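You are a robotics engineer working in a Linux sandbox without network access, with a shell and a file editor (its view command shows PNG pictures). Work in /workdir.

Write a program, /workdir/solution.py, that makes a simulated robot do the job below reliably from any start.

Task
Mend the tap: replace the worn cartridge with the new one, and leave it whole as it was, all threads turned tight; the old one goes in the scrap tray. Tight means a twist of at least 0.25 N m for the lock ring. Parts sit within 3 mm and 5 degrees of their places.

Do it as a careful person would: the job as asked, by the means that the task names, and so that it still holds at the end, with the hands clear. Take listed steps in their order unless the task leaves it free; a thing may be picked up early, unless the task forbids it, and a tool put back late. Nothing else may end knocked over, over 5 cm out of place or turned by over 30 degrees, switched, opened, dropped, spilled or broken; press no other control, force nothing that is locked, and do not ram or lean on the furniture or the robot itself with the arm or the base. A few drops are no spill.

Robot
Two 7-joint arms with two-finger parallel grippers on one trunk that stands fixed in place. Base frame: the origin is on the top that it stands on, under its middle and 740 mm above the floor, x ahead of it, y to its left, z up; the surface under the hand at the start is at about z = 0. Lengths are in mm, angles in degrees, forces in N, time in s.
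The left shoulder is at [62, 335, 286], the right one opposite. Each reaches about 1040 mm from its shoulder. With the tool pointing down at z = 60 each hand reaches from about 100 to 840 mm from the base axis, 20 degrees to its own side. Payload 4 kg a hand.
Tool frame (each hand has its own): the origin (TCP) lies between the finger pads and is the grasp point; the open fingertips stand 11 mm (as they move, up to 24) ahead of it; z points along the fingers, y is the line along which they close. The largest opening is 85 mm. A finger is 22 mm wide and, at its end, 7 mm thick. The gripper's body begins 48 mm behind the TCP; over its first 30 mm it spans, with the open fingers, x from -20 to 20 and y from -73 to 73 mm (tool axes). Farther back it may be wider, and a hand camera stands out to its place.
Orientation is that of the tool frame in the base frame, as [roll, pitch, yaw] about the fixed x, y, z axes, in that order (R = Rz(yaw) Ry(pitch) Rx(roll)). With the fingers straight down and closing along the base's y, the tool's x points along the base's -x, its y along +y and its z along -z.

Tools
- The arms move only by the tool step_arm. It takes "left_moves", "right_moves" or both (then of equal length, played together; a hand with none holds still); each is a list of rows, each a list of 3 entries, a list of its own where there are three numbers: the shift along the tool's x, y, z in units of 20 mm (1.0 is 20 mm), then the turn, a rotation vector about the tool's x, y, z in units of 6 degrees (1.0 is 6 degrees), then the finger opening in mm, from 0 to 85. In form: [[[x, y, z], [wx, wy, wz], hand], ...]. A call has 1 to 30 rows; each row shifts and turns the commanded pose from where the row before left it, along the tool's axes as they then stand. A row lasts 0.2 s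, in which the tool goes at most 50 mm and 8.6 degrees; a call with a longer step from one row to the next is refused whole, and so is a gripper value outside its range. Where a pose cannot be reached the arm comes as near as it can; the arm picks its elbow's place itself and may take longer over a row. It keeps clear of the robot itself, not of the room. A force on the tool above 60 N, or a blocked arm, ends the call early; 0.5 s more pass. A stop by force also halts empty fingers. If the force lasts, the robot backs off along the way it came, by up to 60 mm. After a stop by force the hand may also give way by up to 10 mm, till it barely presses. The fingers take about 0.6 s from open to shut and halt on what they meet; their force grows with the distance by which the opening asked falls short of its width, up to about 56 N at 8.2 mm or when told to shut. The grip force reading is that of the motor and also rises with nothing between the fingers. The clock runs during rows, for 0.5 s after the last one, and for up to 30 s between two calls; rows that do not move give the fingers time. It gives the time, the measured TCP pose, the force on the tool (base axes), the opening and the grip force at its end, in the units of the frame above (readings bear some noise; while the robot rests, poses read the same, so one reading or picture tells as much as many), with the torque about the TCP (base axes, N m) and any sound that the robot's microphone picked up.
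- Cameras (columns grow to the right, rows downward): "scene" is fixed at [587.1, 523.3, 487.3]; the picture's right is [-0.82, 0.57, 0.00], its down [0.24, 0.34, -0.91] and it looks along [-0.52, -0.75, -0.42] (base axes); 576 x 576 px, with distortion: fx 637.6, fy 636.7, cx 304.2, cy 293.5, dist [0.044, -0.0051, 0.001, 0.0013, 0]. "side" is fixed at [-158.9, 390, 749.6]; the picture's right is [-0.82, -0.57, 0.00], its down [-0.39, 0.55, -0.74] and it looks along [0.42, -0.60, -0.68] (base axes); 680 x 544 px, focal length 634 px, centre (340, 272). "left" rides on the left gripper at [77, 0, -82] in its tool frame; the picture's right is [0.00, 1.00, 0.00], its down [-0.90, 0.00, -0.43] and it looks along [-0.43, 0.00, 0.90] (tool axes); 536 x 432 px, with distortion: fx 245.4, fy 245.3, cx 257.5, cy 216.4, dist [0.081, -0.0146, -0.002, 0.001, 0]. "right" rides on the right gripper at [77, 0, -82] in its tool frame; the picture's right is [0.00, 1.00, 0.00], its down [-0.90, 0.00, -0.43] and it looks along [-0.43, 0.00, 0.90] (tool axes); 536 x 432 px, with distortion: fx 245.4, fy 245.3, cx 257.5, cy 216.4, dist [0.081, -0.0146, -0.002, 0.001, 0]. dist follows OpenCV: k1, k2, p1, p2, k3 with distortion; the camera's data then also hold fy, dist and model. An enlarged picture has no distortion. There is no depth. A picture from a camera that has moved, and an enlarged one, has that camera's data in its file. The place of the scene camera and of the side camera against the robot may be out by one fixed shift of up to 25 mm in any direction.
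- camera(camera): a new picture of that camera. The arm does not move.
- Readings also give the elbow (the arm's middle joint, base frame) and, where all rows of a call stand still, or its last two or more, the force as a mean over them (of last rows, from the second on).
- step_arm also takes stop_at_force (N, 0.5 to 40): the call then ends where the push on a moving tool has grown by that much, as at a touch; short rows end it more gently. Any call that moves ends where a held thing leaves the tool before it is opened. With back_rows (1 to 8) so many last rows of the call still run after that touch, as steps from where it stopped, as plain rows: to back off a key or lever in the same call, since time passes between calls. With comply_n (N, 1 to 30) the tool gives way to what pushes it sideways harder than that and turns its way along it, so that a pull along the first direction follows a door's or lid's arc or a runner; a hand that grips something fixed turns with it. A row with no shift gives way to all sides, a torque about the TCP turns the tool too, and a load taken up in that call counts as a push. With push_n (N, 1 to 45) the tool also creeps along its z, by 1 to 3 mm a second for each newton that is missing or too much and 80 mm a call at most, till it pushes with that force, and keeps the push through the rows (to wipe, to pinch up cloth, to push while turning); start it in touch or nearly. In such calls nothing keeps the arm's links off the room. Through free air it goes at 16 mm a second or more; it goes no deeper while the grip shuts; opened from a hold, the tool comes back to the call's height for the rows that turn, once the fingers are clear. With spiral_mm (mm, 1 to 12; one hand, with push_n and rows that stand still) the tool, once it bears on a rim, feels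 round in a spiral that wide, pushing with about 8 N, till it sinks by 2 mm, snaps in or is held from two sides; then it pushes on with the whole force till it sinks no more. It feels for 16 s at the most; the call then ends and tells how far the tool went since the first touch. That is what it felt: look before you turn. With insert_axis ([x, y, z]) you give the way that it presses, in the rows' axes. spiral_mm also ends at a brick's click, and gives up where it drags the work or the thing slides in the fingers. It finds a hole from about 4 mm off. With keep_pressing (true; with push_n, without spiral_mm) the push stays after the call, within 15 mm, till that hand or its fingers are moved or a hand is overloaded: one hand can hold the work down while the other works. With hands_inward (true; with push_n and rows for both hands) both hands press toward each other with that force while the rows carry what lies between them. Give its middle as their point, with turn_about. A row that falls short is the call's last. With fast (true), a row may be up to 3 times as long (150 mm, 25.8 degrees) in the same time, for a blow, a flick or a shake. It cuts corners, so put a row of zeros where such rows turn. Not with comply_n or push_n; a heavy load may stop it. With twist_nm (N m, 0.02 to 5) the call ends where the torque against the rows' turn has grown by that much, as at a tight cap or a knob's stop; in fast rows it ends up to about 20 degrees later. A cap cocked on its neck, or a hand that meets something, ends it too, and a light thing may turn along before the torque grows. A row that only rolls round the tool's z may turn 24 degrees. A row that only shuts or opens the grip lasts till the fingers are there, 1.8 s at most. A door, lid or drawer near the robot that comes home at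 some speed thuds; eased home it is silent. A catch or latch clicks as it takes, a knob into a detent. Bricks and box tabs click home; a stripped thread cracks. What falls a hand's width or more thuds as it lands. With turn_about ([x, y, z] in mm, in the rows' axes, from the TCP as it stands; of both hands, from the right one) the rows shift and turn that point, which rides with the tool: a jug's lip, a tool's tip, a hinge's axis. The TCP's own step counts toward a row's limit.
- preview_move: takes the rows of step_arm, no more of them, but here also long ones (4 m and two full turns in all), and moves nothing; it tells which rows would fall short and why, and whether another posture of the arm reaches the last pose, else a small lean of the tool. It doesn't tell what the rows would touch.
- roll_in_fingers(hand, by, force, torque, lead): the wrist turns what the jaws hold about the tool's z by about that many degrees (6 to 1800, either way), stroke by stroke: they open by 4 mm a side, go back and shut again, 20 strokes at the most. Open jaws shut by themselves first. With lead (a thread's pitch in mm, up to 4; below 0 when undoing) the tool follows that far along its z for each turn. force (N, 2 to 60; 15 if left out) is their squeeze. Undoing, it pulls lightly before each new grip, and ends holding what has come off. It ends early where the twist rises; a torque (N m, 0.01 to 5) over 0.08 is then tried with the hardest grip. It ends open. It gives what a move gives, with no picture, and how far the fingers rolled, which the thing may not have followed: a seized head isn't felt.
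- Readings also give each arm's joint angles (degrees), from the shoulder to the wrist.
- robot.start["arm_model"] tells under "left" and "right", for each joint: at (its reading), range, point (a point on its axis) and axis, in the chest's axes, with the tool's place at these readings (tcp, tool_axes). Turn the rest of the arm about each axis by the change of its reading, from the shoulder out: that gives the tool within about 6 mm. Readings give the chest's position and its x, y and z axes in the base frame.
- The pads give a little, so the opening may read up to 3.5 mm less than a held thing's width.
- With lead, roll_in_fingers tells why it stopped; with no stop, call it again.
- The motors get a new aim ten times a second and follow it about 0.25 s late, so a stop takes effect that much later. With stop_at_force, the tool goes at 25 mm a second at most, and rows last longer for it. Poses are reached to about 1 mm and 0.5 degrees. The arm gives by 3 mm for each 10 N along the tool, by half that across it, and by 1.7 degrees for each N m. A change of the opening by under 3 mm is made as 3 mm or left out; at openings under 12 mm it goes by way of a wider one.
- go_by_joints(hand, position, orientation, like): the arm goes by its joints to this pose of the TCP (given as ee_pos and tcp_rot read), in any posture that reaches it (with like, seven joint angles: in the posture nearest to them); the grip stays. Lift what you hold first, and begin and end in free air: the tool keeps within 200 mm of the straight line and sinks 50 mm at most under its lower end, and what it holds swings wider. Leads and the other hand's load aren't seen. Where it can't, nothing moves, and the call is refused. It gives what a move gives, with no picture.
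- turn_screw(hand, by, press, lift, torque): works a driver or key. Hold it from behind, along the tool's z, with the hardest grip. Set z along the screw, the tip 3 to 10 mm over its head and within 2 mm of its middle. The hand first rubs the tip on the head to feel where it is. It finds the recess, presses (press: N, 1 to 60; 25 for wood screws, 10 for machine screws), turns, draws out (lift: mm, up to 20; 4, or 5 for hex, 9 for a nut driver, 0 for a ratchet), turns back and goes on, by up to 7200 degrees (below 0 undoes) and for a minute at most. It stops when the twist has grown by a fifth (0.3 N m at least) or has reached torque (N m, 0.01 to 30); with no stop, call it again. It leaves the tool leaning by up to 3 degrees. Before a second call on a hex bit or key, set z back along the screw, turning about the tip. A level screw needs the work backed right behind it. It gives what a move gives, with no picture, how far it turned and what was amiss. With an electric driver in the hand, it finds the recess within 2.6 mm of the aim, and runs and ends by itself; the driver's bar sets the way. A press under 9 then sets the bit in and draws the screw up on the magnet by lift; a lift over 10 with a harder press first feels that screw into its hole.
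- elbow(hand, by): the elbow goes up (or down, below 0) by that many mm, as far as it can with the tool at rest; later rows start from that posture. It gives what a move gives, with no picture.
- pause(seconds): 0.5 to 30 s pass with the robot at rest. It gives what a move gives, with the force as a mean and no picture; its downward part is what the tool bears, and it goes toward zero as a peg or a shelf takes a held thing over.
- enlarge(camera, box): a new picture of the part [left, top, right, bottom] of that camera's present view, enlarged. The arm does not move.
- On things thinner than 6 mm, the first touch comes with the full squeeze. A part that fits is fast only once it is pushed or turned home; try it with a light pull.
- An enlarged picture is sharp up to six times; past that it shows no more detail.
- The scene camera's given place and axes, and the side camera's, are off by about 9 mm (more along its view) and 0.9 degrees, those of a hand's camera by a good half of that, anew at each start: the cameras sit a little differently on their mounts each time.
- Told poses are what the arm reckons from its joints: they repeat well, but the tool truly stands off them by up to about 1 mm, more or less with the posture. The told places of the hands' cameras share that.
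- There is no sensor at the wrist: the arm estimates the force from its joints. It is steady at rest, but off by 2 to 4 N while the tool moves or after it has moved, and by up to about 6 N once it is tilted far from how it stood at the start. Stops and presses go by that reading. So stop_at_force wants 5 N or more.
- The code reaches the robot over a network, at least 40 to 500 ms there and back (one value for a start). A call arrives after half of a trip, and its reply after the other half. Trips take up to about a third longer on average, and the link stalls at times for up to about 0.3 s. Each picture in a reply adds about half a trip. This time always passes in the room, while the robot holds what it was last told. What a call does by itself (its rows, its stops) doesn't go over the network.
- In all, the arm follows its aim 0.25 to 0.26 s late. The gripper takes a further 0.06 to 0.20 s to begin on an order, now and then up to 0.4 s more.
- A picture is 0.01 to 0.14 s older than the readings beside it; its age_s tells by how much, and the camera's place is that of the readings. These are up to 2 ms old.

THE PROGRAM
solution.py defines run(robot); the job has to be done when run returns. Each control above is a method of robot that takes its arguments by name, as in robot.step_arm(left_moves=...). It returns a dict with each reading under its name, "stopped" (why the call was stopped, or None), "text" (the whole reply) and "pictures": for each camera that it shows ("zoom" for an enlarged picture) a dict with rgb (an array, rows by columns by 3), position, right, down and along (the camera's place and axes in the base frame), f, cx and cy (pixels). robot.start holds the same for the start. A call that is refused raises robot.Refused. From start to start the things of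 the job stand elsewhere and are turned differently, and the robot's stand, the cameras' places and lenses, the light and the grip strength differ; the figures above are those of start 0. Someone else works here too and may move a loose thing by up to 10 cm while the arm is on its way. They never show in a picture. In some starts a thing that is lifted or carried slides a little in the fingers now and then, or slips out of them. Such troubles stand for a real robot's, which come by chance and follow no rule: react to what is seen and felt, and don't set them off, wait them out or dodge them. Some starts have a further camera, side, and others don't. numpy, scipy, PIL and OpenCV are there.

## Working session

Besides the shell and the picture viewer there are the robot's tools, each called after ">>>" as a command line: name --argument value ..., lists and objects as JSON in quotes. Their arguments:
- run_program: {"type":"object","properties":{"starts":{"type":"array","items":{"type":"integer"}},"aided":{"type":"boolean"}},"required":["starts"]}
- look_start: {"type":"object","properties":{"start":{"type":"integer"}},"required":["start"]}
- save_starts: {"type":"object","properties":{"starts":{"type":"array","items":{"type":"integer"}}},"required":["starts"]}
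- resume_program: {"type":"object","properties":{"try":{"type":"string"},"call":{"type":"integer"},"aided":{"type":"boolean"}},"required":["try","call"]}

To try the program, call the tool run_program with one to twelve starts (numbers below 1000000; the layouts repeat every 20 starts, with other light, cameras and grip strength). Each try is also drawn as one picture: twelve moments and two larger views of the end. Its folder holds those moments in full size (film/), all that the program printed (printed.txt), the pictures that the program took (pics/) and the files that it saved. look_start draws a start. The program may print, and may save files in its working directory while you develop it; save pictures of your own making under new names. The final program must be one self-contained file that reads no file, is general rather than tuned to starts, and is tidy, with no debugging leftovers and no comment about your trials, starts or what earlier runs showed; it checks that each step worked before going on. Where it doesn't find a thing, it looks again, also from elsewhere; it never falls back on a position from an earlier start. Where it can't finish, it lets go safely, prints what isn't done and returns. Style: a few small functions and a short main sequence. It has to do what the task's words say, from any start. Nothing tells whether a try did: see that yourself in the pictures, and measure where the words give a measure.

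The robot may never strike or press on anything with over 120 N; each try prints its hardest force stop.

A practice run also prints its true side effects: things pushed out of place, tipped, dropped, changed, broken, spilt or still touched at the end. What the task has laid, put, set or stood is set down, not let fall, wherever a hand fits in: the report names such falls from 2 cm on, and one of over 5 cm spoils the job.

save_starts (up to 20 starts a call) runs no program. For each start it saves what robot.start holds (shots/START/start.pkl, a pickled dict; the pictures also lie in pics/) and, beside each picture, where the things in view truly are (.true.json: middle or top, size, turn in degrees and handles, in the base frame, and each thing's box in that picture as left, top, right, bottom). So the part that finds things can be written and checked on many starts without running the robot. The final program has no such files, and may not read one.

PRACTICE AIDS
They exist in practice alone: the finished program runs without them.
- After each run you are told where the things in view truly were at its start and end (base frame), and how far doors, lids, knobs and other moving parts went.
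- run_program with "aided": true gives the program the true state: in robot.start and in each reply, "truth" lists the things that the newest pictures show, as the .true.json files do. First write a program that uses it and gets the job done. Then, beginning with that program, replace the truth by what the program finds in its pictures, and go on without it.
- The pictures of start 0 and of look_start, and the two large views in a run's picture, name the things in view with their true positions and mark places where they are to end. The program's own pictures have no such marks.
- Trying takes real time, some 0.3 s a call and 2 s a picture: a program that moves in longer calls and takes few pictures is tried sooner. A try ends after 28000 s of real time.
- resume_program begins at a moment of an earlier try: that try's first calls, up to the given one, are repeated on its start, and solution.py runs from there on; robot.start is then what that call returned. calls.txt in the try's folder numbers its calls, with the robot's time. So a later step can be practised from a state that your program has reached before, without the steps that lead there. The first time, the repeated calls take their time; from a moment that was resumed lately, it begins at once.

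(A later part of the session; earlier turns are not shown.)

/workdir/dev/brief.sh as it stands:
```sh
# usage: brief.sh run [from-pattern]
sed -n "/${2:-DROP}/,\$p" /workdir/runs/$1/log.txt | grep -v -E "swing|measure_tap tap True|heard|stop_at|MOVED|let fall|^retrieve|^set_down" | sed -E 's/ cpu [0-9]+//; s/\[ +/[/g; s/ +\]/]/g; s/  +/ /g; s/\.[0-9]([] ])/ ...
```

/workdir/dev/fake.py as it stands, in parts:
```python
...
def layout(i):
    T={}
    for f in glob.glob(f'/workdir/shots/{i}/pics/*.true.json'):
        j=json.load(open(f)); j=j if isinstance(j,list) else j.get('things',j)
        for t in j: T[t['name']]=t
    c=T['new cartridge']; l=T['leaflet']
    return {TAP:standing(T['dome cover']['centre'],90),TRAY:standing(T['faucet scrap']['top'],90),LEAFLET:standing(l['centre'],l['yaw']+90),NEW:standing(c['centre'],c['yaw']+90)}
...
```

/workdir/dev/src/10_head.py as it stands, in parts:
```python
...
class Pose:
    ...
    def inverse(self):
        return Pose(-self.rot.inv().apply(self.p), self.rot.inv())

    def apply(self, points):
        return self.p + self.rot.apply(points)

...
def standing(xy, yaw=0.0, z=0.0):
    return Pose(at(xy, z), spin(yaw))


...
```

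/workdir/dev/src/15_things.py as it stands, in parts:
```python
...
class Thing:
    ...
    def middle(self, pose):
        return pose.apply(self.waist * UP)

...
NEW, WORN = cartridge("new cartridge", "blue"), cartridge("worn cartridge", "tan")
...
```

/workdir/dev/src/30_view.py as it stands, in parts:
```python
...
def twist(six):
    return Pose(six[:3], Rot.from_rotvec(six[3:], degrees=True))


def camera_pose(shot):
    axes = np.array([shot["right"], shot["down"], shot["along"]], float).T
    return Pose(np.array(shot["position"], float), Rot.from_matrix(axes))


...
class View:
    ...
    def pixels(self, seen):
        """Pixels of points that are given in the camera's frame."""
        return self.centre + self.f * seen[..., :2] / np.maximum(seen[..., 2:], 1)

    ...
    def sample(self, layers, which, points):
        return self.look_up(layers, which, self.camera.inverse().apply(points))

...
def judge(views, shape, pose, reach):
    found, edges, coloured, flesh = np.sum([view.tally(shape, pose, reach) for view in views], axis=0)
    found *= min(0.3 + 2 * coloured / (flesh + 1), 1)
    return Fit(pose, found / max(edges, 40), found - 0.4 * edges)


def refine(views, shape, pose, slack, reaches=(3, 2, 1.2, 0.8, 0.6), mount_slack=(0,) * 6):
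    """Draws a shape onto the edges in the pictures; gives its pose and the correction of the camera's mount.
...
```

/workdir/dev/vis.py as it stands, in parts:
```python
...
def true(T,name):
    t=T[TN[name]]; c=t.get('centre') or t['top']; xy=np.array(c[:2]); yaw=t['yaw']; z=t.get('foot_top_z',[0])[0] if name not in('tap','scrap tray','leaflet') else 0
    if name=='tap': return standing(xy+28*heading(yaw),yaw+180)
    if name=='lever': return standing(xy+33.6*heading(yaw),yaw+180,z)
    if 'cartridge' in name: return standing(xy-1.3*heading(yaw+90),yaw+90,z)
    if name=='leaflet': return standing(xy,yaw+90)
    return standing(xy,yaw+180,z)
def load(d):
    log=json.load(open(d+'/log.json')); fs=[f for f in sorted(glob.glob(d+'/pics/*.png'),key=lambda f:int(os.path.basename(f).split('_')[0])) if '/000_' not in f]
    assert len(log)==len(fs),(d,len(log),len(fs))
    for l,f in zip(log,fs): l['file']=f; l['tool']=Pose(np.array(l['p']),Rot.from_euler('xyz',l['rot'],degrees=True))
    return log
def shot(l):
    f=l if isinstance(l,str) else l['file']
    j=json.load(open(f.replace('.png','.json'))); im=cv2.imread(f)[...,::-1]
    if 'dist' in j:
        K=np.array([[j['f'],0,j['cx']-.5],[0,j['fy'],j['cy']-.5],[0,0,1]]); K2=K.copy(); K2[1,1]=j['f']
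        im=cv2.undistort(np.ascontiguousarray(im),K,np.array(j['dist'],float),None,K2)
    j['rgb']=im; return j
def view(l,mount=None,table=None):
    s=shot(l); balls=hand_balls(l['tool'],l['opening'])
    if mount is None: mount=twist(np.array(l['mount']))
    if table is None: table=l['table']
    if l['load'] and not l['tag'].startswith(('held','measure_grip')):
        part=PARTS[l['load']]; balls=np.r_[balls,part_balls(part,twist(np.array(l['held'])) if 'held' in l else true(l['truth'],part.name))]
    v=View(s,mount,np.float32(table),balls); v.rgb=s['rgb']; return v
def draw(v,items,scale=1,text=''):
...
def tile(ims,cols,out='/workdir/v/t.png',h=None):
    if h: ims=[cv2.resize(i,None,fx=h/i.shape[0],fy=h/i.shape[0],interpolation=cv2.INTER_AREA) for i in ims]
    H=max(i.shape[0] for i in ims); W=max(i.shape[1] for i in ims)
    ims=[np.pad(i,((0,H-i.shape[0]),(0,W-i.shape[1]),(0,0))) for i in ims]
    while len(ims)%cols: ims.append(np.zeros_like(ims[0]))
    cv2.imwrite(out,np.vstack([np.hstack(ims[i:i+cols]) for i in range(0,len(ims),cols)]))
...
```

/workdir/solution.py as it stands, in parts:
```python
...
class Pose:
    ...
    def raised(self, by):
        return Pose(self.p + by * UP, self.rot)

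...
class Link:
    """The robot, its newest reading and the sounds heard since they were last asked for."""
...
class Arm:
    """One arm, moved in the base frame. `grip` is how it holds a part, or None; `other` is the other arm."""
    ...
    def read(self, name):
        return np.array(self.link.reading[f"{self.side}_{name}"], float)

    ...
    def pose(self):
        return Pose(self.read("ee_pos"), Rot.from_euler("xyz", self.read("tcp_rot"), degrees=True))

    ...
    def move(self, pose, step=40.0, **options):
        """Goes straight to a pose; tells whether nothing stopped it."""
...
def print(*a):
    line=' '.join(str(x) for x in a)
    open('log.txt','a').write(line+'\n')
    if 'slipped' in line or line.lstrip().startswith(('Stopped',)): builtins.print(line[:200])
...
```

View /workdir/runs/037_start202/film.png

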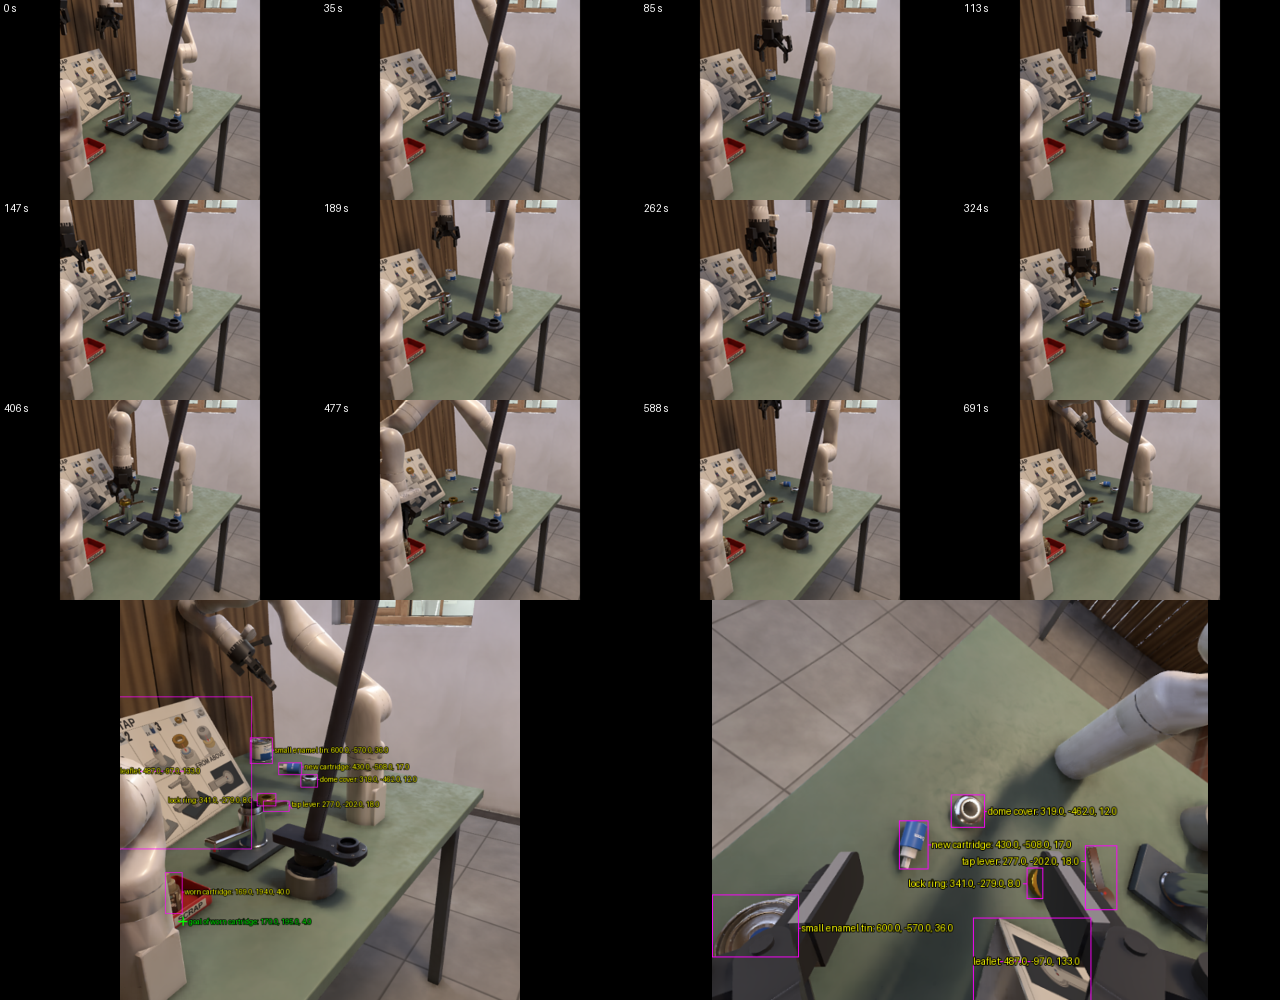

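```bash
cd /workdir; sed -n '199,214p' runs/037_start227/calls.txt; ls runs/037_start202/pics | head -8; ls runs/037_start202/pics | wc -l; ls shots | head -30; cat dev/vis.py | head -60; grep -h -A8 "grasp new cartridge width 10" runs/02[4-9]*/log.txt runs/03*/log.txt | grep -E "grasp new|grip new|slipped" | sed -E 's/ +/ /g; s/\[[^]]*\] err//; s/direct.*//' | cut -c1-110 | paste -sd' ' | sed 's/ grasp/\ngrasp/g' | sed -E 's/grasp new cartridge width 10//; s/world lean [0-9]+//; s/grip new cartridge//; s/cpu.*//' | sort -k4 -n
```

```text
199 418.2 s step_arm
200 419.7 s step_arm
201 419.8 s enlarge
202 423.3 s step_arm
203 424.1 s step_arm
204 424.3 s enlarge
205 428.3 s step_arm
206 429.1 s step_arm
207 429.9 s step_arm
208 431.5 s step_arm
209 432.5 s step_arm
210 433.8 s step_arm
211 435.2 s step_arm
212 436.4 s step_arm
213 438.4 s step_arm
214 439.4 s step_arm
000_left.json
000_left.png
000_right.json
000_right.png
000_scene.json
000_scene.png
000_side.json
000_side.png
114
0
1
10
11
12
13
14
15
16
17
18
19
2
3
4
5
6
7
8
9
"""Offline harness for the perception code."""
import sys,json,glob,types,time,pickle,os,numpy as np,cv2
FILES=['10_head.py','12_shapes.py','15_things.py','20_arm.py','30_view.py','35_room.py','40_eyes.py']
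S=types.ModuleType('S'); sys.modules['S']=S
exec(compile(''.join(open('/workdir/dev/src/'+f).read() for f in FILES),'S','exec'),S.__dict__)
from S import *
np.set_printoptions(precision=2,suppress=True,linewidth=200)
NOMOUNT=Pose(np.zeros(3),Rot.identity())
TN={'new cartridge':'new cartridge','worn cartridge':'worn cartridge','lever':'tap lever','dome':'dome cover','lock ring':'lock ring','tap':'tap body','scrap tray':'faucet scrap','leaflet':'leaflet'}
def true(T,name):
    t=T[TN[name]]; c=t.get('centre') or t['top']; xy=np.array(c[:2]); yaw=t['yaw']; z=t.get('foot_top_z',[0])[0] if name not in('tap','scrap tray','leaflet') else 0
    if name=='tap': return standing(xy+28*heading(yaw),yaw+180)
    if name=='lever': return standing(xy+33.6*heading(yaw),yaw+180,z)
    if 'cartridge' in name: return standing(xy-1.3*heading(yaw+90),yaw+90,z)
    if name=='leaflet': return standing(xy,yaw+90)
    return standing(xy,yaw+180,z)
def load(d):
    log=json.load(open(d+'/log.json')); fs=[f for f in sorted(glob.glob(d+'/pics/*.png'),key=lambda f:int(os.path.basename(f).split('_')[0])) if '/000_' not in f]
    assert len(log)==len(fs),(d,len(log),len(fs))
    for l,f in zip(log,fs): l['file']=f; l['tool']=Pose(np.array(l['p']),Rot.from_euler('xyz',l['rot'],degrees=True))
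    return log
def shot(l):
    f=l if isinstance(l,str) else l['file']
    j=json.load(open(f.replace('.png','.json'))); im=cv2.imread(f)[...,::-1]
    if 'dist' in j:
        K=np.array([[j['f'],0,j['cx']-.5],[0,j['fy'],j['cy']-.5],[0,0,1]]); K2=K.copy(); K2[1,1]=j['f']
        im=cv2.undistort(np.ascontiguousarray(im),K,np.array(j['dist'],float),None,K2)
    j['rgb']=im; return j
def view(l,mount=None,table=None):
    s=shot(l); balls=hand_balls(l['tool'],l['opening'])
    if mount is None: mount=twist(np.array(l['mount']))
    if table is None: table=l['table']
    if l['load'] and not l['tag'].startswith(('held','measure_grip')):
        part=PARTS[l['load']]; balls=np.r_[balls,part_balls(part,twist(np.array(l['held'])) if 'held' in l else true(l['truth'],part.name))]
    v=View(s,mount,np.float32(table),balls); v.rgb=s['rgb']; return v
def draw(v,items,scale=1,text=''):
    im=np.ascontiguousarray(v.rgb[...,::-1]); cv2.drawContours(im,cv2.findContours(np.uint8(v.sight[0,1:-1,1:-1]),cv2.RETR_LIST,cv2.CHAIN_APPROX_NONE)[0],-1,(0,160,255),1)
    im=cv2.resize(im,None,fx=scale,fy=scale,interpolation=cv2.INTER_CUBIC)
    for k,(shape,pose) in enumerate(items):
        seen=v.camera.inverse()*pose; P,_=outline(shape,seen.inverse().p)
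        for u in (v.pixels(seen.apply(P))+.5)*scale-.5:
            if abs(u).max()<5000: cv2.circle(im,tuple(np.rint(u*16).astype(int).tolist()),int(16*1.1),[(255,0,255),(0,255,255),(0,255,0)][k%3],-1,cv2.LINE_AA,4)
    cv2.putText(im,text,(3,14),0,0.5,(0,255,255),1,cv2.LINE_AA)
    return im
def tile(ims,cols,out='/workdir/v/t.png',h=None):
    if h: ims=[cv2.resize(i,None,fx=h/i.shape[0],fy=h/i.shape[0],interpolation=cv2.INTER_AREA) for i in ims]
    H=max(i.shape[0] for i in ims); W=max(i.shape[1] for i in ims)
    ims=[np.pad(i,((0,H-i.shape[0]),(0,W-i.shape[1]),(0,0))) for i in ims]
    while len(ims)%cols: ims.append(np.zeros_like(ims[0]))
    cv2.imwrite(out,np.vstack([np.hstack(ims[i:i+cols]) for i in range(0,len(ims),cols)]))
def six(p): return np.r_[p.p,p.rot.as_rotvec(degrees=True)]
RUNS=sorted(glob.glob('/workdir/runs/021_*')+glob.glob('/workdir/runs/023_*'))
PARTS={p.name:p for p in (LEVER,DOME,RING,NEW,WORN,TRAY,TAP,LEAFLET)}
def tapshape(names): return TAP.shape+tuple(s.moved(standing((0,0),PARTS[n].front,PARTS[n].seat)) for n in names for s in PARTS[n].shape)
ALL=['worn cartridge','lock ring','dome','lever']
def err(p,q): return np.r_[p.p-q.p,wrap(p.yaw-q.yaw)]

 turn 0 lean 0   
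 turn 0 lean 0   
 turn 0 lean 0   
 turn 0 lean 0     0.82  [ 1. -0.1 -0.1 -0.3] slid [ 0.1 0.9 -0.5] 
 turn 0 lean 0     0.83  [-0. 0. 0.4 -0.3] slid [ 0.3 0. -0.8] 
 turn 0 lean 0     0.84  [0.4 0.3 1.1 0.5] slid [-0.7 -0.1 -1.7] 
 turn 0 lean 0     0.86  [ 0.7 -0.9 -0.7 -0.5] slid [0.5 0.4 1.3] 
 turn 0 lean 0     0.86  [-0.2 0.8 0.2 0.3] slid [-0.6 -0.5 0.4] 
 turn 0 lean 0     0.86  [-0.3 -1. 0.8 -0.5] slid [-0.9 0.9 -1.3] 
 turn 0 lean 0     0.88  [ 0.7 -0.5 -0.9 0.2] slid [ 0.2 -0.4 0.8] 
 turn 0 lean 0     0.89  [-0.2 -0.3 -1.9 -0.4] slid [ 1. -0.2 1.8] 
 turn 0 lean 0     0.89  [-0.6 -0.7 0.4 -0.4] slid [-0.4 0.8 0.5] 
 turn 0 lean 0     0.89  [-0.7 0.3 0.6 0.3] slid [-0. -0.7 0.5] 
 turn 0 lean 0     0.89  [-1.5 -0.4 -1. 0.2] slid [0.6 0.4 1.2] 
 turn 0 lean 0     0.9  [ 0.2 0.7 -1.5 0.1] slid [ 0.7 -0.5 1.8] 
 turn 0 lean 0     0.9  [ 0.3 -1.3 -1.6 -0.6] slid [0.2 1.3 0.8] 
 turn 0 lean 0     0.9  [ 0.9 1.3 0.3 -0.3] slid [-0.9 -0.9 -0.8] 
 turn 0 lean 0     0.9  [-0. 0.4 -0.6 -0.8] slid [ 0.5 -0.2 1.4] 
 turn 0 lean 0     0.9  [-0. 1. -0.8 0.4] slid [ 1.3 -0.8 0.9] 
 turn 0 lean 0     0.9  [-0.7 -0.4 0.2 -0. ] slid [-0.6 0.2 -0.2] 
 turn 0 lean 0     0.91  [ 1.1 -0.2 -1.7 0.5] slid [ 0.7 -0.1 1.4] 
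 turn 90 lean 0     0.94  [-1.3 0.2 -1.1 -0.7] slid [ 0.5 -1.3 0.7] 
 turn 90 lean 0     0.94  [-1.4 -1.5 -1.6 -0.6] slid [ 0.2 -1.4 0.6] 
 turn -90 lean 10     0.76  [-0.3 0.8 -3.6 0.1] slid [ 0.8 -0.3 3. ] 
 turn -90 lean 10     0.85  [ 0.7 -0.7 1.6 -0.3] slid [-1.1 0.1 -1.8] 
 turn -90 lean 10     0.87  [ 1.4 0.5 -1.4 -0.2] slid [1.6 0. 1. ] 
 turn -90 lean 10     0.92  [-1.4 0. 0. -0.2] slid [-0.8 1.6 -1. ] 
 turn 0 lean 10     0.91  [-1.1 1.6 -0.5 -0.4] slid [-0.7 -1.1 0.1] 
 turn 0 lean 10     0.92  [-1.4 0.9 -1.1 -0.6] slid [-0. -0.3 0.5] 
 turn 180 lean 10     0.9  [ 0.9 0.3 0.5 -0.2] slid [-0.4 -0.8 -0.6] 
 turn 180 lean 10     0.91  [ 1. -0.4 0.4 -0.8] slid [-0.3 -0.9 -0.6] 
 turn 180 lean 10     0.91  [-0.3 -0.8 -0.9 -0.2] slid [ 0.6 -0. 0.9] 
 turn 180 lean 10     0.92  [ 0.5 -0.1 -2.4 0. ] slid [ 0.1 -1.4 0.7] 
 turn 180 lean 10     0.94  [ 0.7 -0.1 -0.5 0.3] slid [ 0.2 -0.2 -0.2] 
 turn 90 lean 10     0.93  [-1.4 -0.4 0.5 -0.5] slid [-0.8 -0.7 -0.1] 
 turn -90 lean 20     0.92  [ 0.3 0.1 -0.1 -0.6] slid [ 0.2 -1.1 -0. ] 
 turn -90 lean 20     0.95  [-0.9 0.8 -0.3 -0.5] slid [-1.1 1. 2.1] 
 turn 0 lean 20     0.75  [ 0.1 -0.4 -0. 179.3] slid [-0.9 0.1 0.1] 
 turn 0 lean 20     0.79  [1. 0.8 0.1 1. ] slid [-0.3 -1.1 -0.3] 
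 turn 0 lean 20     0.82  [-0.8 0.4 3. -0.6] slid [-1. -0.3 -3.7] 
 turn -90 lean 30     0.52  [ -3.2 1.2 0.6 -178.3] slid [-0.7 1.6 0.4] 
 turn -90 lean 30   the new cartridge slipped out of the fingers 
 turn 0 lean 30     0.91  [ 0.1 0.9 0.7 -0.5] slid [-0.3 -0.9 -0.6] 
 turn 0 lean 30     0.91  [-0.2 -0.6 0.8 -0.5] slid [-0.6 -0. -0.5] 
 turn 0 lean 30     0.91  [-2.3 -1.2 0.1 -0.5] slid [0.7 0.7 0.2] 
 turn 0 lean 30     0.92  [-2.5 -1.5 -0.8 -0.1] slid [ 0.2 0.4 -0.8] 
 turn 0 lean 30   the new cartridge slipped out of the fingers 
 turn 90 lean 30     0.89  [-1.4 -0.7 -0.8 -0.2] slid [ 0.1 -0.4 0.1] 
 turn 90 lean 30     0.9  [ 0.4 -0.5 0. 0.2] slid [ 0.3 -0.4 -0.4] 
 turn 90 lean 30     0.91  [ 0.2 -2.6 -0.2 0.4] slid [ 0.6 -0. 3.8] 
 turn 90 lean 30     0.92  [-1.4 -1.8 0.5 -0.1] slid [-0.5 -1.3 0.2] 
 turn 90 lean 30     0.93  [ 0.9 -1. 0.1 0.6] slid [-0.7 -0.4 1.1] 
 turn 90 lean 30   the new cartridge slipped out of the fingers 
 turn 90 lean 30   the new cartridge slipped out of the fingers 
```

```bash
cd /workdir; cat dev/src/[1-5]*.py > solution.py; cat >> solution.py <<'E'

def run(robot):
    link=Link(robot); hand=Arm(link,'right'); hand.opening=0
    def show(tag):
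        r=link.reading
        t=[t for t in r.get('truth',[]) if 'new' in t['name']]
        print(tag,r['time_s'],hand.pose.p.round(1),r['right_tcp_rot'],hand.read('opening'),hand.read('finger_force'),hand.read('wrist_force'),(r['stopped'] or '')[25:60],[(t['centre'],t['tilt'],t.get('foot_top_z')) for t in t])
    show('start')
    robot.enlarge(camera='right',box=[170,150,370,350])
    for i in range(9):
        hand.move(hand.pose.raised(5),5); show('up')
E
```

```text
(no output)
```

>>> resume_program --try "037_start227" --call 208 --aided true

```text
start 227: the program ran to its end; ended at 440 s after 11 calls; force stops 0; side effects: none; picture: runs/038_start227/film.png
truly, at the start (base frame, mm): new cartridge middle [165.0, -271.0, 36.0], turned -163.0 degrees; dome cover middle [290.0, -150.0, 110.0], turned -90.0 degrees; tap lever middle [290.0, -116.0, 144.0], turned -90.0 degrees; faucet scrap top [270.0, 95.0, 4.0], turned -90.0 degrees; leaflet middle [561.0, -145.0, 133.0], turned -81.0 degrees; tap body middle [290.0, -122.0, 55.0], turned -90.0 degrees; scrap tray middle [270.0, 95.0, 15.0], turned -90.0 degrees
truly, at the end (base frame, mm): new cartridge middle [185.0, -263.0, 36.0], turned -165.0 degrees; lock ring middle [421.0, -520.0, 8.0], turned -82.0 degrees; dome cover middle [341.0, -442.0, 12.0], turned -90.0 degrees; tap lever middle [311.0, -303.0, 18.0], turned -31.0 degrees; faucet scrap top [270.0, 95.0, 4.0], turned -90.0 degrees; tap body middle [289.0, -123.0, 55.0], turned -90.0 degrees; scrap tray middle [270.0, 95.0, 15.0], turned -90.0 degrees; leaflet middle [561.0, -145.0, 133.0], turned -81.0 degrees
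start 431.5 [ 174.4 -266.8   82.4] [-179.8, 30.4, 17.9] 9.2 48.8 [-0.2 -1.9  0. ]  [([165.0, -271.0, 36.0], 0, [0.0, 71.0])]
up 432.5 [ 175.9 -266.8   87.6] [-179.8, 30.1, 17.9] 9.2 48.7 [-0.1 -1.5 -0.4]  [([166.0, -271.0, 41.0], 0, [5.0, 76.0])]
up 433.4 [ 174.9 -267.    92.4] [-179.8, 30.2, 17.9] 9.2 0.1 [-0.6 -2.8  1. ]  [([166.0, -271.0, 46.0], 0, [10.0, 81.0])]
up 434.2 [ 175.2 -266.7   97.4] [-179.8, 30.1, 17.9] 8.8 49.1 [-1.7 -2.4  0.5]  [([167.0, -270.0, 40.0], 0, [5.0, 76.0])]
up 435.0 [ 174.6 -266.9  102.5] [-179.8, 30.1, 17.9] 8.8 48.6 [-1.  -1.5 -0.1]  [([167.0, -270.0, 45.0], 0, [10.0, 81.0])]
up 435.8 [ 175.3 -267.4  107.4] [-179.8, 30.2, 17.9] 8.8 48.3 [-1.3 -2.4 -0.6]  [([167.0, -271.0, 50.0], 0, [15.0, 86.0])]
up 436.6 [ 174.7 -267.5  112.9] [-179.8, 30.2, 17.9] 6.4 2.2 [-0.5 -2.7 -0.3]  [([184.0, -263.0, 38.0], 7, [0.0, 75.0])]
up 438.0 [ 174.7 -267.5  118.5] [-179.8, 30.1, 17.9] 0.0 39.3 [-0.4 -2.4 -0.2]  [([185.0, -263.0, 36.0], 0, [0.0, 71.0])]
up 438.8 [ 174.7 -267.7  123. ] [-179.8, 30.2, 17.9] 0.0 39.2 [-0.6 -1.8  0.2]  [([185.0, -263.0, 36.0], 0, [0.0, 71.0])]
up 439.6 [ 175.  -267.6  128.5] [-179.8, 30.1, 17.9] 0.0 39.2 [-0.3 -2.3  0.6]  [([185.0, -263.0, 36.0], 0, [0.0, 71.0])]
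```

```bash
cd /workdir; export OMP_NUM_THREADS=1 OPENBLAS_NUM_THREADS=1; cat > v/wall.py <<'E'
import sys; sys.path.insert(0,'/workdir/dev')
from vis import *
ims=[]
for s in (2,7,13,16,19,4):
    f=f'/workdir/shots/{s}/pics/000_scene.png'
    fs=sorted(glob.glob(f'/workdir/shots/{s}/pics/*side.png')) or sorted(glob.glob(f'/workdir/shots/{s}/pics/*scene.png'))
    f=fs[0]; j=shot(f); im=np.ascontiguousarray(j['rgb'][...,::-1]); cam=camera_pose(j)
    T=json.load(open(f.replace('.png','.true.json'))); T=T if isinstance(T,list) else T.get('things',T)
    t=[t for t in T if t['name']=='dome cover']
    if not t: continue
    c=np.array(t[0].get('centre') or t[0].get('middle'))[:2]
    for d,col in ((400,(0,255,0)),(500,(0,255,255)),(600,(0,0,255))):
        for y in range(-800,801,25):
            q=cam.inverse().apply([c[0]+d,c[1]+y,0])
            if q[2]>50: cv2.circle(im,(int(j['cx']+j['f']*q[0]/q[2]),int(j['cy']+j['f']*q[1]/q[2])),2,col,-1)
    cv2.putText(im,f'{s} {c}',(3,14),0,0.5,(0,255,255),1)
    ims.append(im)
tile(ims,3,h=440)
E
python3 v/wall.py
```

```text
(no output)
```

View /workdir/v/t.png

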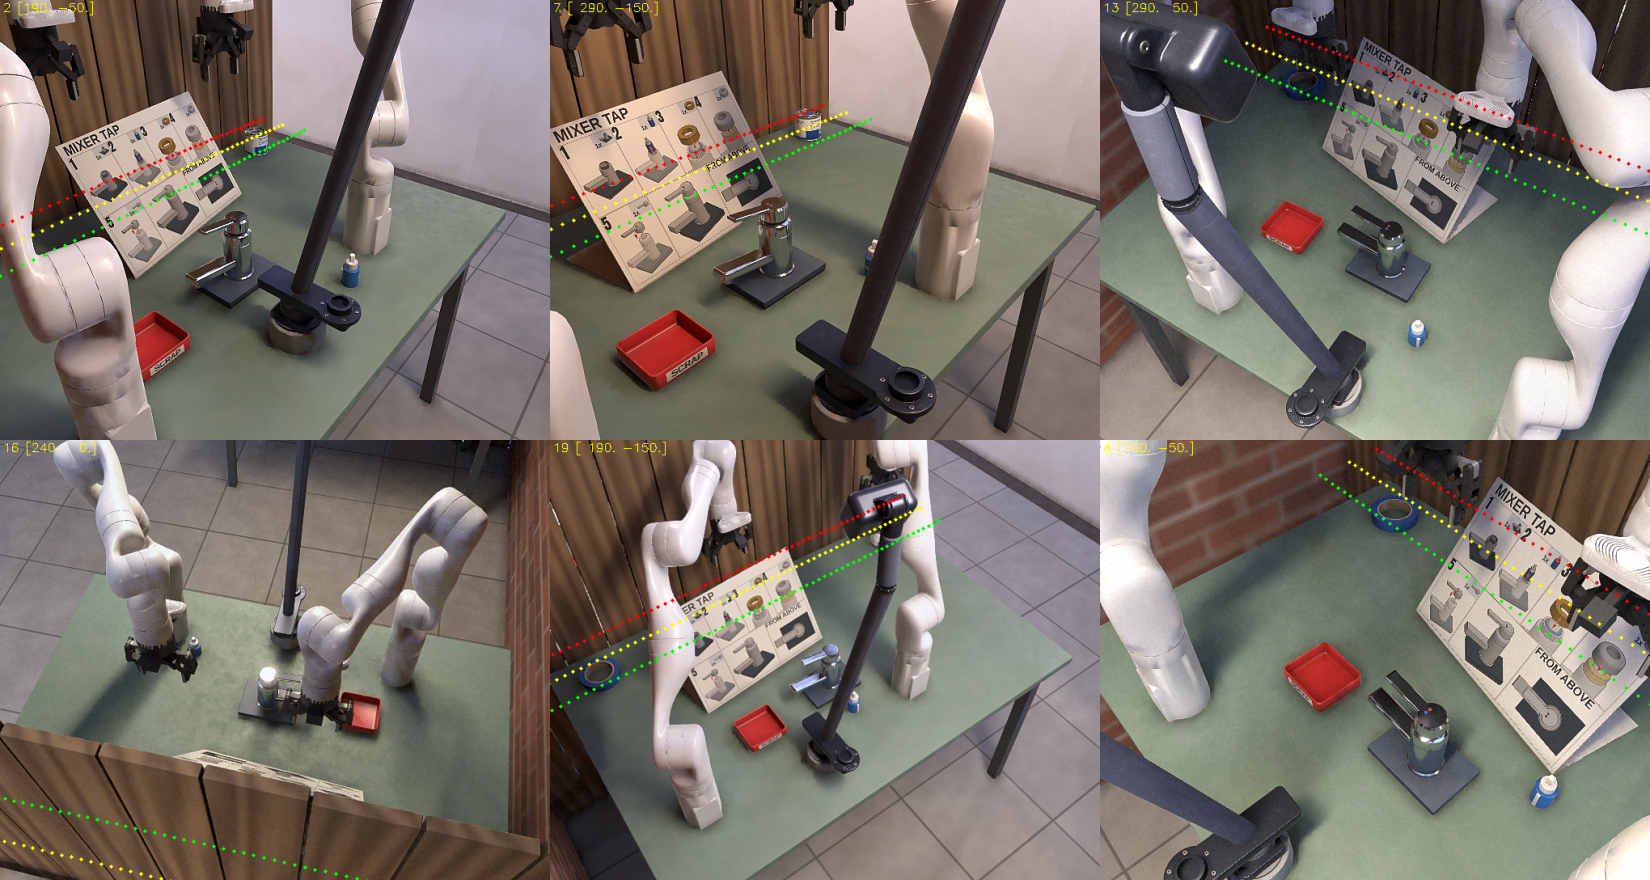

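```bash
cd /workdir; export OMP_NUM_THREADS=1 OPENBLAS_NUM_THREADS=1; grep -l "leant" runs/*/log.txt; cat > v/wall2.py <<'E'
import sys; sys.path.insert(0,'/workdir/dev')
from vis import *
ims=[]
def ortho(v,c):
    xs=np.arange(-400,700,4.); ys=np.arange(-900,1000,4.)
    P=np.array([(c[0]+x,c[1]+y,0) for x in xs[::-1] for y in ys[::-1]])
    seen=v.camera.inverse().apply(P); u=np.float32(v.pixels(seen)).reshape(len(xs),len(ys),2)
    im=cv2.remap(np.ascontiguousarray(v.rgb[...,::-1]),u,None,cv2.INTER_LINEAR); im[(seen[:,2]<10).reshape(len(xs),-1)]=0
    m=v.sample(v.colours,0,P).reshape(len(xs),-1)
    cv2.drawContours(im,cv2.findContours(np.uint8(m),cv2.RETR_LIST,cv2.CHAIN_APPROX_NONE)[0],-1,(255,0,255),1)
    for x in (0,500): r=int((696-x)/4); im[r,::3]=(0,255,255)
    for y in (-600,0,600): r=int((996-y)/4); im[::3,r]=(0,255,255)
    return im
for d in ('037_start202','037_start219','037_start213'):
    log=load('/workdir/runs/'+d); c=true(log[0]['truth'],'tap').p
    for l in log[:3]: ims.append(ortho(view(l,twist(np.array(log[20]['mount'])),log[20]['table']),c))
tile(ims,3)
E
python3 v/wall2.py
```

```text
runs/037_start202/log.txt
```

View /workdir/v/t.png

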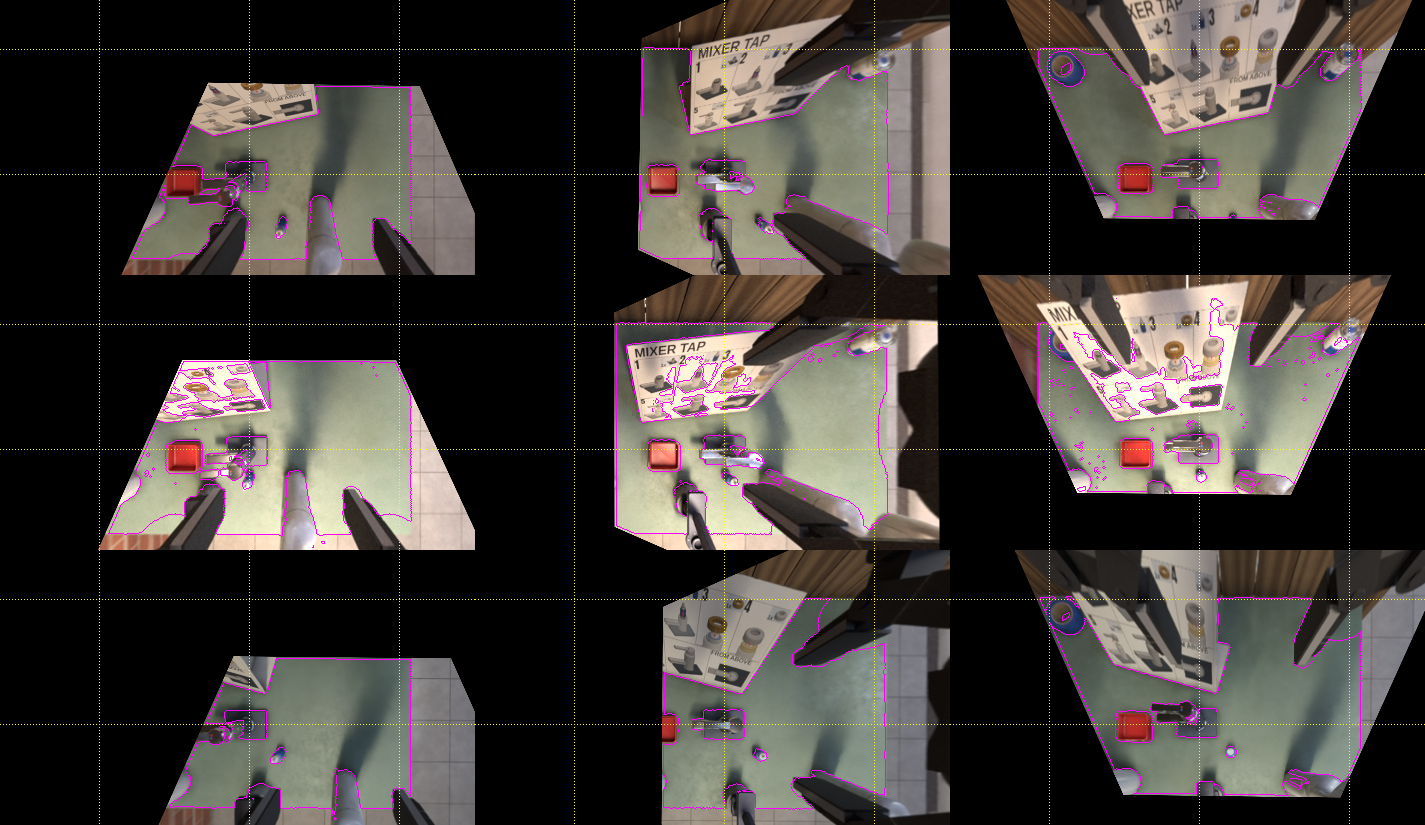

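```bash
cd /workdir; export OMP_NUM_THREADS=1 OPENBLAS_NUM_THREADS=1; cat > v/wall3.py <<'E'
import sys; sys.path.insert(0,'/workdir/dev')
from vis import *
ims=[]
for s,cam_ in ((13,'side'),(19,'side'),(16,'side'),(19,'scene'),(5,'scene'),(7,'scene')):
    fs=sorted(glob.glob(f'/workdir/shots/{s}/pics/*{cam_}.png')) or sorted(glob.glob(f'/workdir/shots/{s}/pics/*scene.png'))
    f=fs[0]; j=shot(f); im=np.ascontiguousarray(j['rgb'][...,::-1]); cam=camera_pose(j)
    im=np.uint8(255*(im/255.)**0.6)
    T=json.load(open(f.replace('.png','.true.json'))); T=T if isinstance(T,list) else T.get('things',T)
    t=[t for t in T if t['name']=='dome cover']
    if not t: continue
    c=np.array(t[0].get('centre') or t[0].get('middle'))[:2]
    for d,col in ((700,(0,255,0)),(900,(0,255,255)),(1100,(0,0,255)),(1300,(255,0,0))):
        for x in range(-2500,1500,40):
            q=cam.inverse().apply([c[0]+x,c[1]+d,-740])
            if q[2]>50: cv2.circle(im,(int(j['cx']+j['f']*q[0]/q[2]),int(j['cy']+j['f']*q[1]/q[2])),2,col,-1)
    cv2.putText(im,f'{s} {c} cam {cam.p.round()}',(3,14),0,0.5,(0,255,255),1)
    ims.append(im)
tile(ims,3,h=440)
E
python3 v/wall3.py
```

```text
(no output)
```

View /workdir/v/t.png

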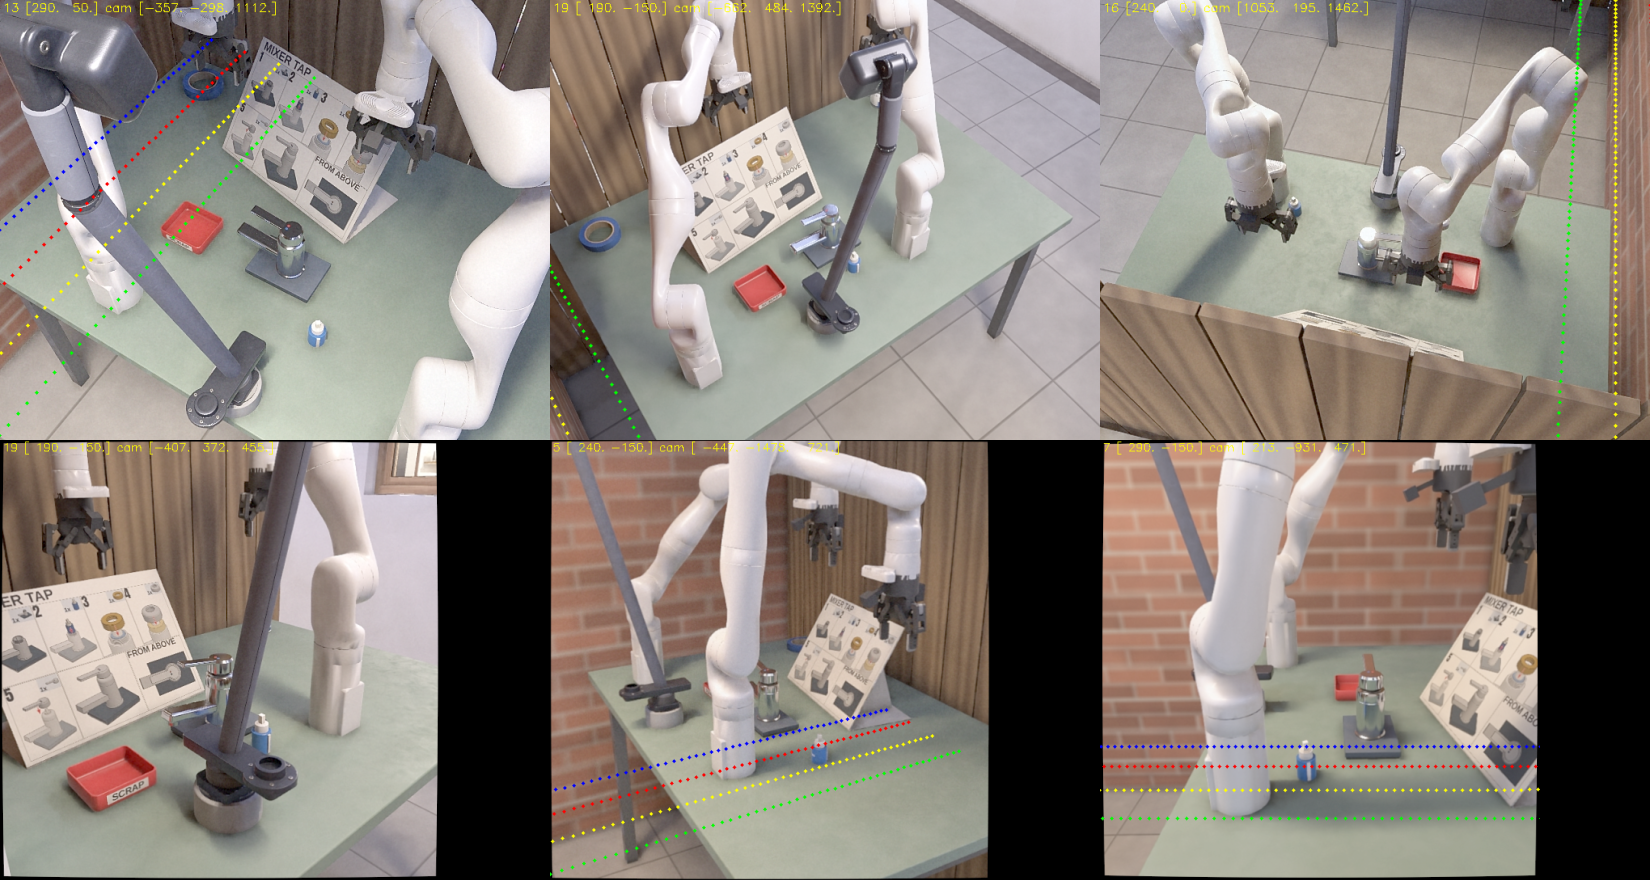

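```bash
cd /workdir; grep -n -E "new cartridge.* err \[[^]]* -?1[67][0-9]\.[0-9]?\]" runs/02[4-9]*/log.txt runs/03*/log.txt | grep -E " (0\.[5-9][0-9]?) " | sed -E 's/ +/ /g' | cut -c1-200; echo; bash dev/brief.sh 037_start219 'inspect new' 170 | grep -v -E "lever|dome|ring" | head -50
```

```text
runs/031_start0/log.txt:137: inspect new cartridge at [ 115. -215. 20.] 0.65 271 [ 107.7 -213.5 -0. 52.2 0.1] err [ 0.9 -0.6 -0. -179.8] cpu 16 pic 84
runs/031_start0/log.txt:145: measure new cartridge True 0.76 [ 107.5 -214. 0. 51.1 0. ] err [ 0.7 -1.1 0. 179.1] cpu 0 pic 99
runs/031_start0/log.txt:148: grip new cartridge 0.75 [ 220.4 -100.4 176. 0.3 0.9] err [ 0.1 -0.4 -0. 179.3] slid [-0.9 0.1 0.1] cpu 0 pic 102
runs/031_start0/log.txt:153: grip new cartridge 0.71 [ 222.8 -101.9 176.1 -1.3 1.2] err [ 0.5 -0.9 0.1 178.7] slid [ 0.1 1.1 -1. ] cpu 0 pic 105
runs/031_start0/log.txt:159: grip new cartridge 0.74 [ 299.4 -500.1 44.8 -4.4 0.5] err [ 0.1 -1.1 -0.2 174.6] slid [-0.5 0.2 -1.3] cpu 0 pic 106
runs/031_start0/log.txt:162: measure new cartridge True 0.68 [ 300.7 -500.6 0. -5.4 0. ] err [ 0.4 -0.7 0. 170.6] cpu 0 pic 107
runs/032_start16/log.txt:18: inspect new cartridge at [ 121.3 -245.2 30. ] 0.77 247 [ 122. -244.9 1. 156.4 0.2] err [ 0.1 -0.6 1. -172.6] cpu 2 pic 13
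runs/032_start16/log.txt:138: measure new cartridge True 0.64 [ 121.4 -245.3 0. 150.7 0. ] err [ -0.5 -1. 0. -178.3] cpu 0 pic 97
runs/032_start16/log.txt:141: grip new cartridge 0.52 [238.1 17.2 178.6 0.7 1. ] err [ -3.2 1.2 0.6 -178.3] slid [-0.7 1.6 0.4] cpu 0 pic 100
runs/037_start227/log.txt:70: inspect new cartridge at [ 161.8 -269.8 30. ] 0.74 235 [ 163.2 -269.5 1.9 103.2 0.2] err [ -0.4 -0.8 1.9 175.2] cpu 1 pic 58

 inspect new cartridge at [83 -153 30] 0.74 358 [83 -153 0 -178 0] err [-0 0 0 -0] pic 13
steady 219 call 74
park 287 call 111
park 348 call 141
park 483 call 199
take_off 505 call 211 worn cartridge
scrap 541 call 238
 grip worn cartridge 0.84 [169 94 76 89 0] err [-0 -0 -2 -0] slid [0 -0 1] pic 32
 measure scrap tray True 0.79 [169 95 0 89 0] err [-0 0 0 -0] pic 33
 measure worn cartridge True 0.83 [170 97 4 89 0] err [-1 0 -0 -0] pic 34
pick_up 555 call 248 new cartridge
 grasp new cartridge width 10 turn -90 lean 10 world lean 10 direct False leeway 13 righted 0
 measure new cartridge True 0.83 [83 -153 0 -179 0] err [-0 0 0 -1] pic 35
fit 569 call 256
park 569 call 256
 grip new cartridge 0.92 [419 -500 45 -1 0] err [-1 0 0 -0] slid [-0 1 -1] pic 36
 measure new cartridge True 0.89 [419 -500 0 -1 0] err [-1 -0 0 -0] pic 37
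 inspect new cartridge at [423 -505 20] 0.85 305 [419 -500 -0 -1 0] err [-1 0 -0 -0] pic 41
pick_up 643 call 295 new cartridge
 grasp new cartridge width 10 turn 0 lean 0 world lean 0 direct True leeway 66 righted 0
 measure new cartridge True 0.86 [420 -499 0 -1 0] err [-0 0 0 -0] pic 43
fit 658 call 302
 grip new cartridge 0.83 [166 -153 169 -1 0] err [-0 0 0 -0] slid [0 0 -0] pic 46
fit 702 call 326
 821 {'twist_nm': 0.35} [185 -153 123] 0 [-2 -0 0] -0.12
fit 851 call 398
 !! 887 [185 -153 176] ['stopped in row 3 (right hand): the held thing left the tool; the commanded pose is now the measured one']
fit 1029 call 493
withdraw 1065 call 521
```

```bash
cd /workdir; export OMP_NUM_THREADS=1 OPENBLAS_NUM_THREADS=1; cat > v/rib.py <<'E'
import sys; sys.path.insert(0,'/workdir/dev')
from vis import *
ims=[]
for d,n in (('037_start227',58),('032_start16',13),('031_start0',84)):
    log=load('/workdir/runs/'+d); ls=log[n:n+2]; vs=[view(l) for l in ls]
    q=true(ls[-1]['truth'],'new cartridge')
    out=[]
    for yaw in (0,90,180,270):
        p=refine(vs,NEW.shape,q*standing((0,0),yaw),(3,3,3,4,4,6),3*np.array([1.5,1.2,.9,.6,.4,.3]))[0]; f=judge(vs,NEW.shape,p,.9); out.append((yaw,round(f.share,2),round(f.weight)))
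    print(d,out)
    for v in vs:
        u=v.pixels(v.camera.inverse().apply(NEW.middle(q))).astype(int); r=int(v.f*55/np.linalg.norm(v.camera.p-q.p))
        for items in ([],[(NEW.shape,q)]):
            im=draw(v,items,2); ims.append(cv2.resize(im[max(2*(u[1]-r),0):2*(u[1]+r),max(2*(u[0]-r),0):2*(u[0]+r)],(380,380)))
tile(ims,4)
E
python3 v/rib.py
```

```text
037_start227 [(0, np.float64(0.72), 214), (90, np.float64(0.71), 220), (180, np.float64(0.75), 239), (270, np.float64(0.71), 201)]
032_start16 [(0, np.float64(0.77), 245), (90, np.float64(0.72), 226), (180, np.float64(0.74), 229), (270, np.float64(0.76), 232)]
031_start0 [(0, np.float64(0.65), 163), (90, np.float64(0.55), 104), (180, np.float64(0.71), 214), (270, np.float64(0.67), 178)]
```

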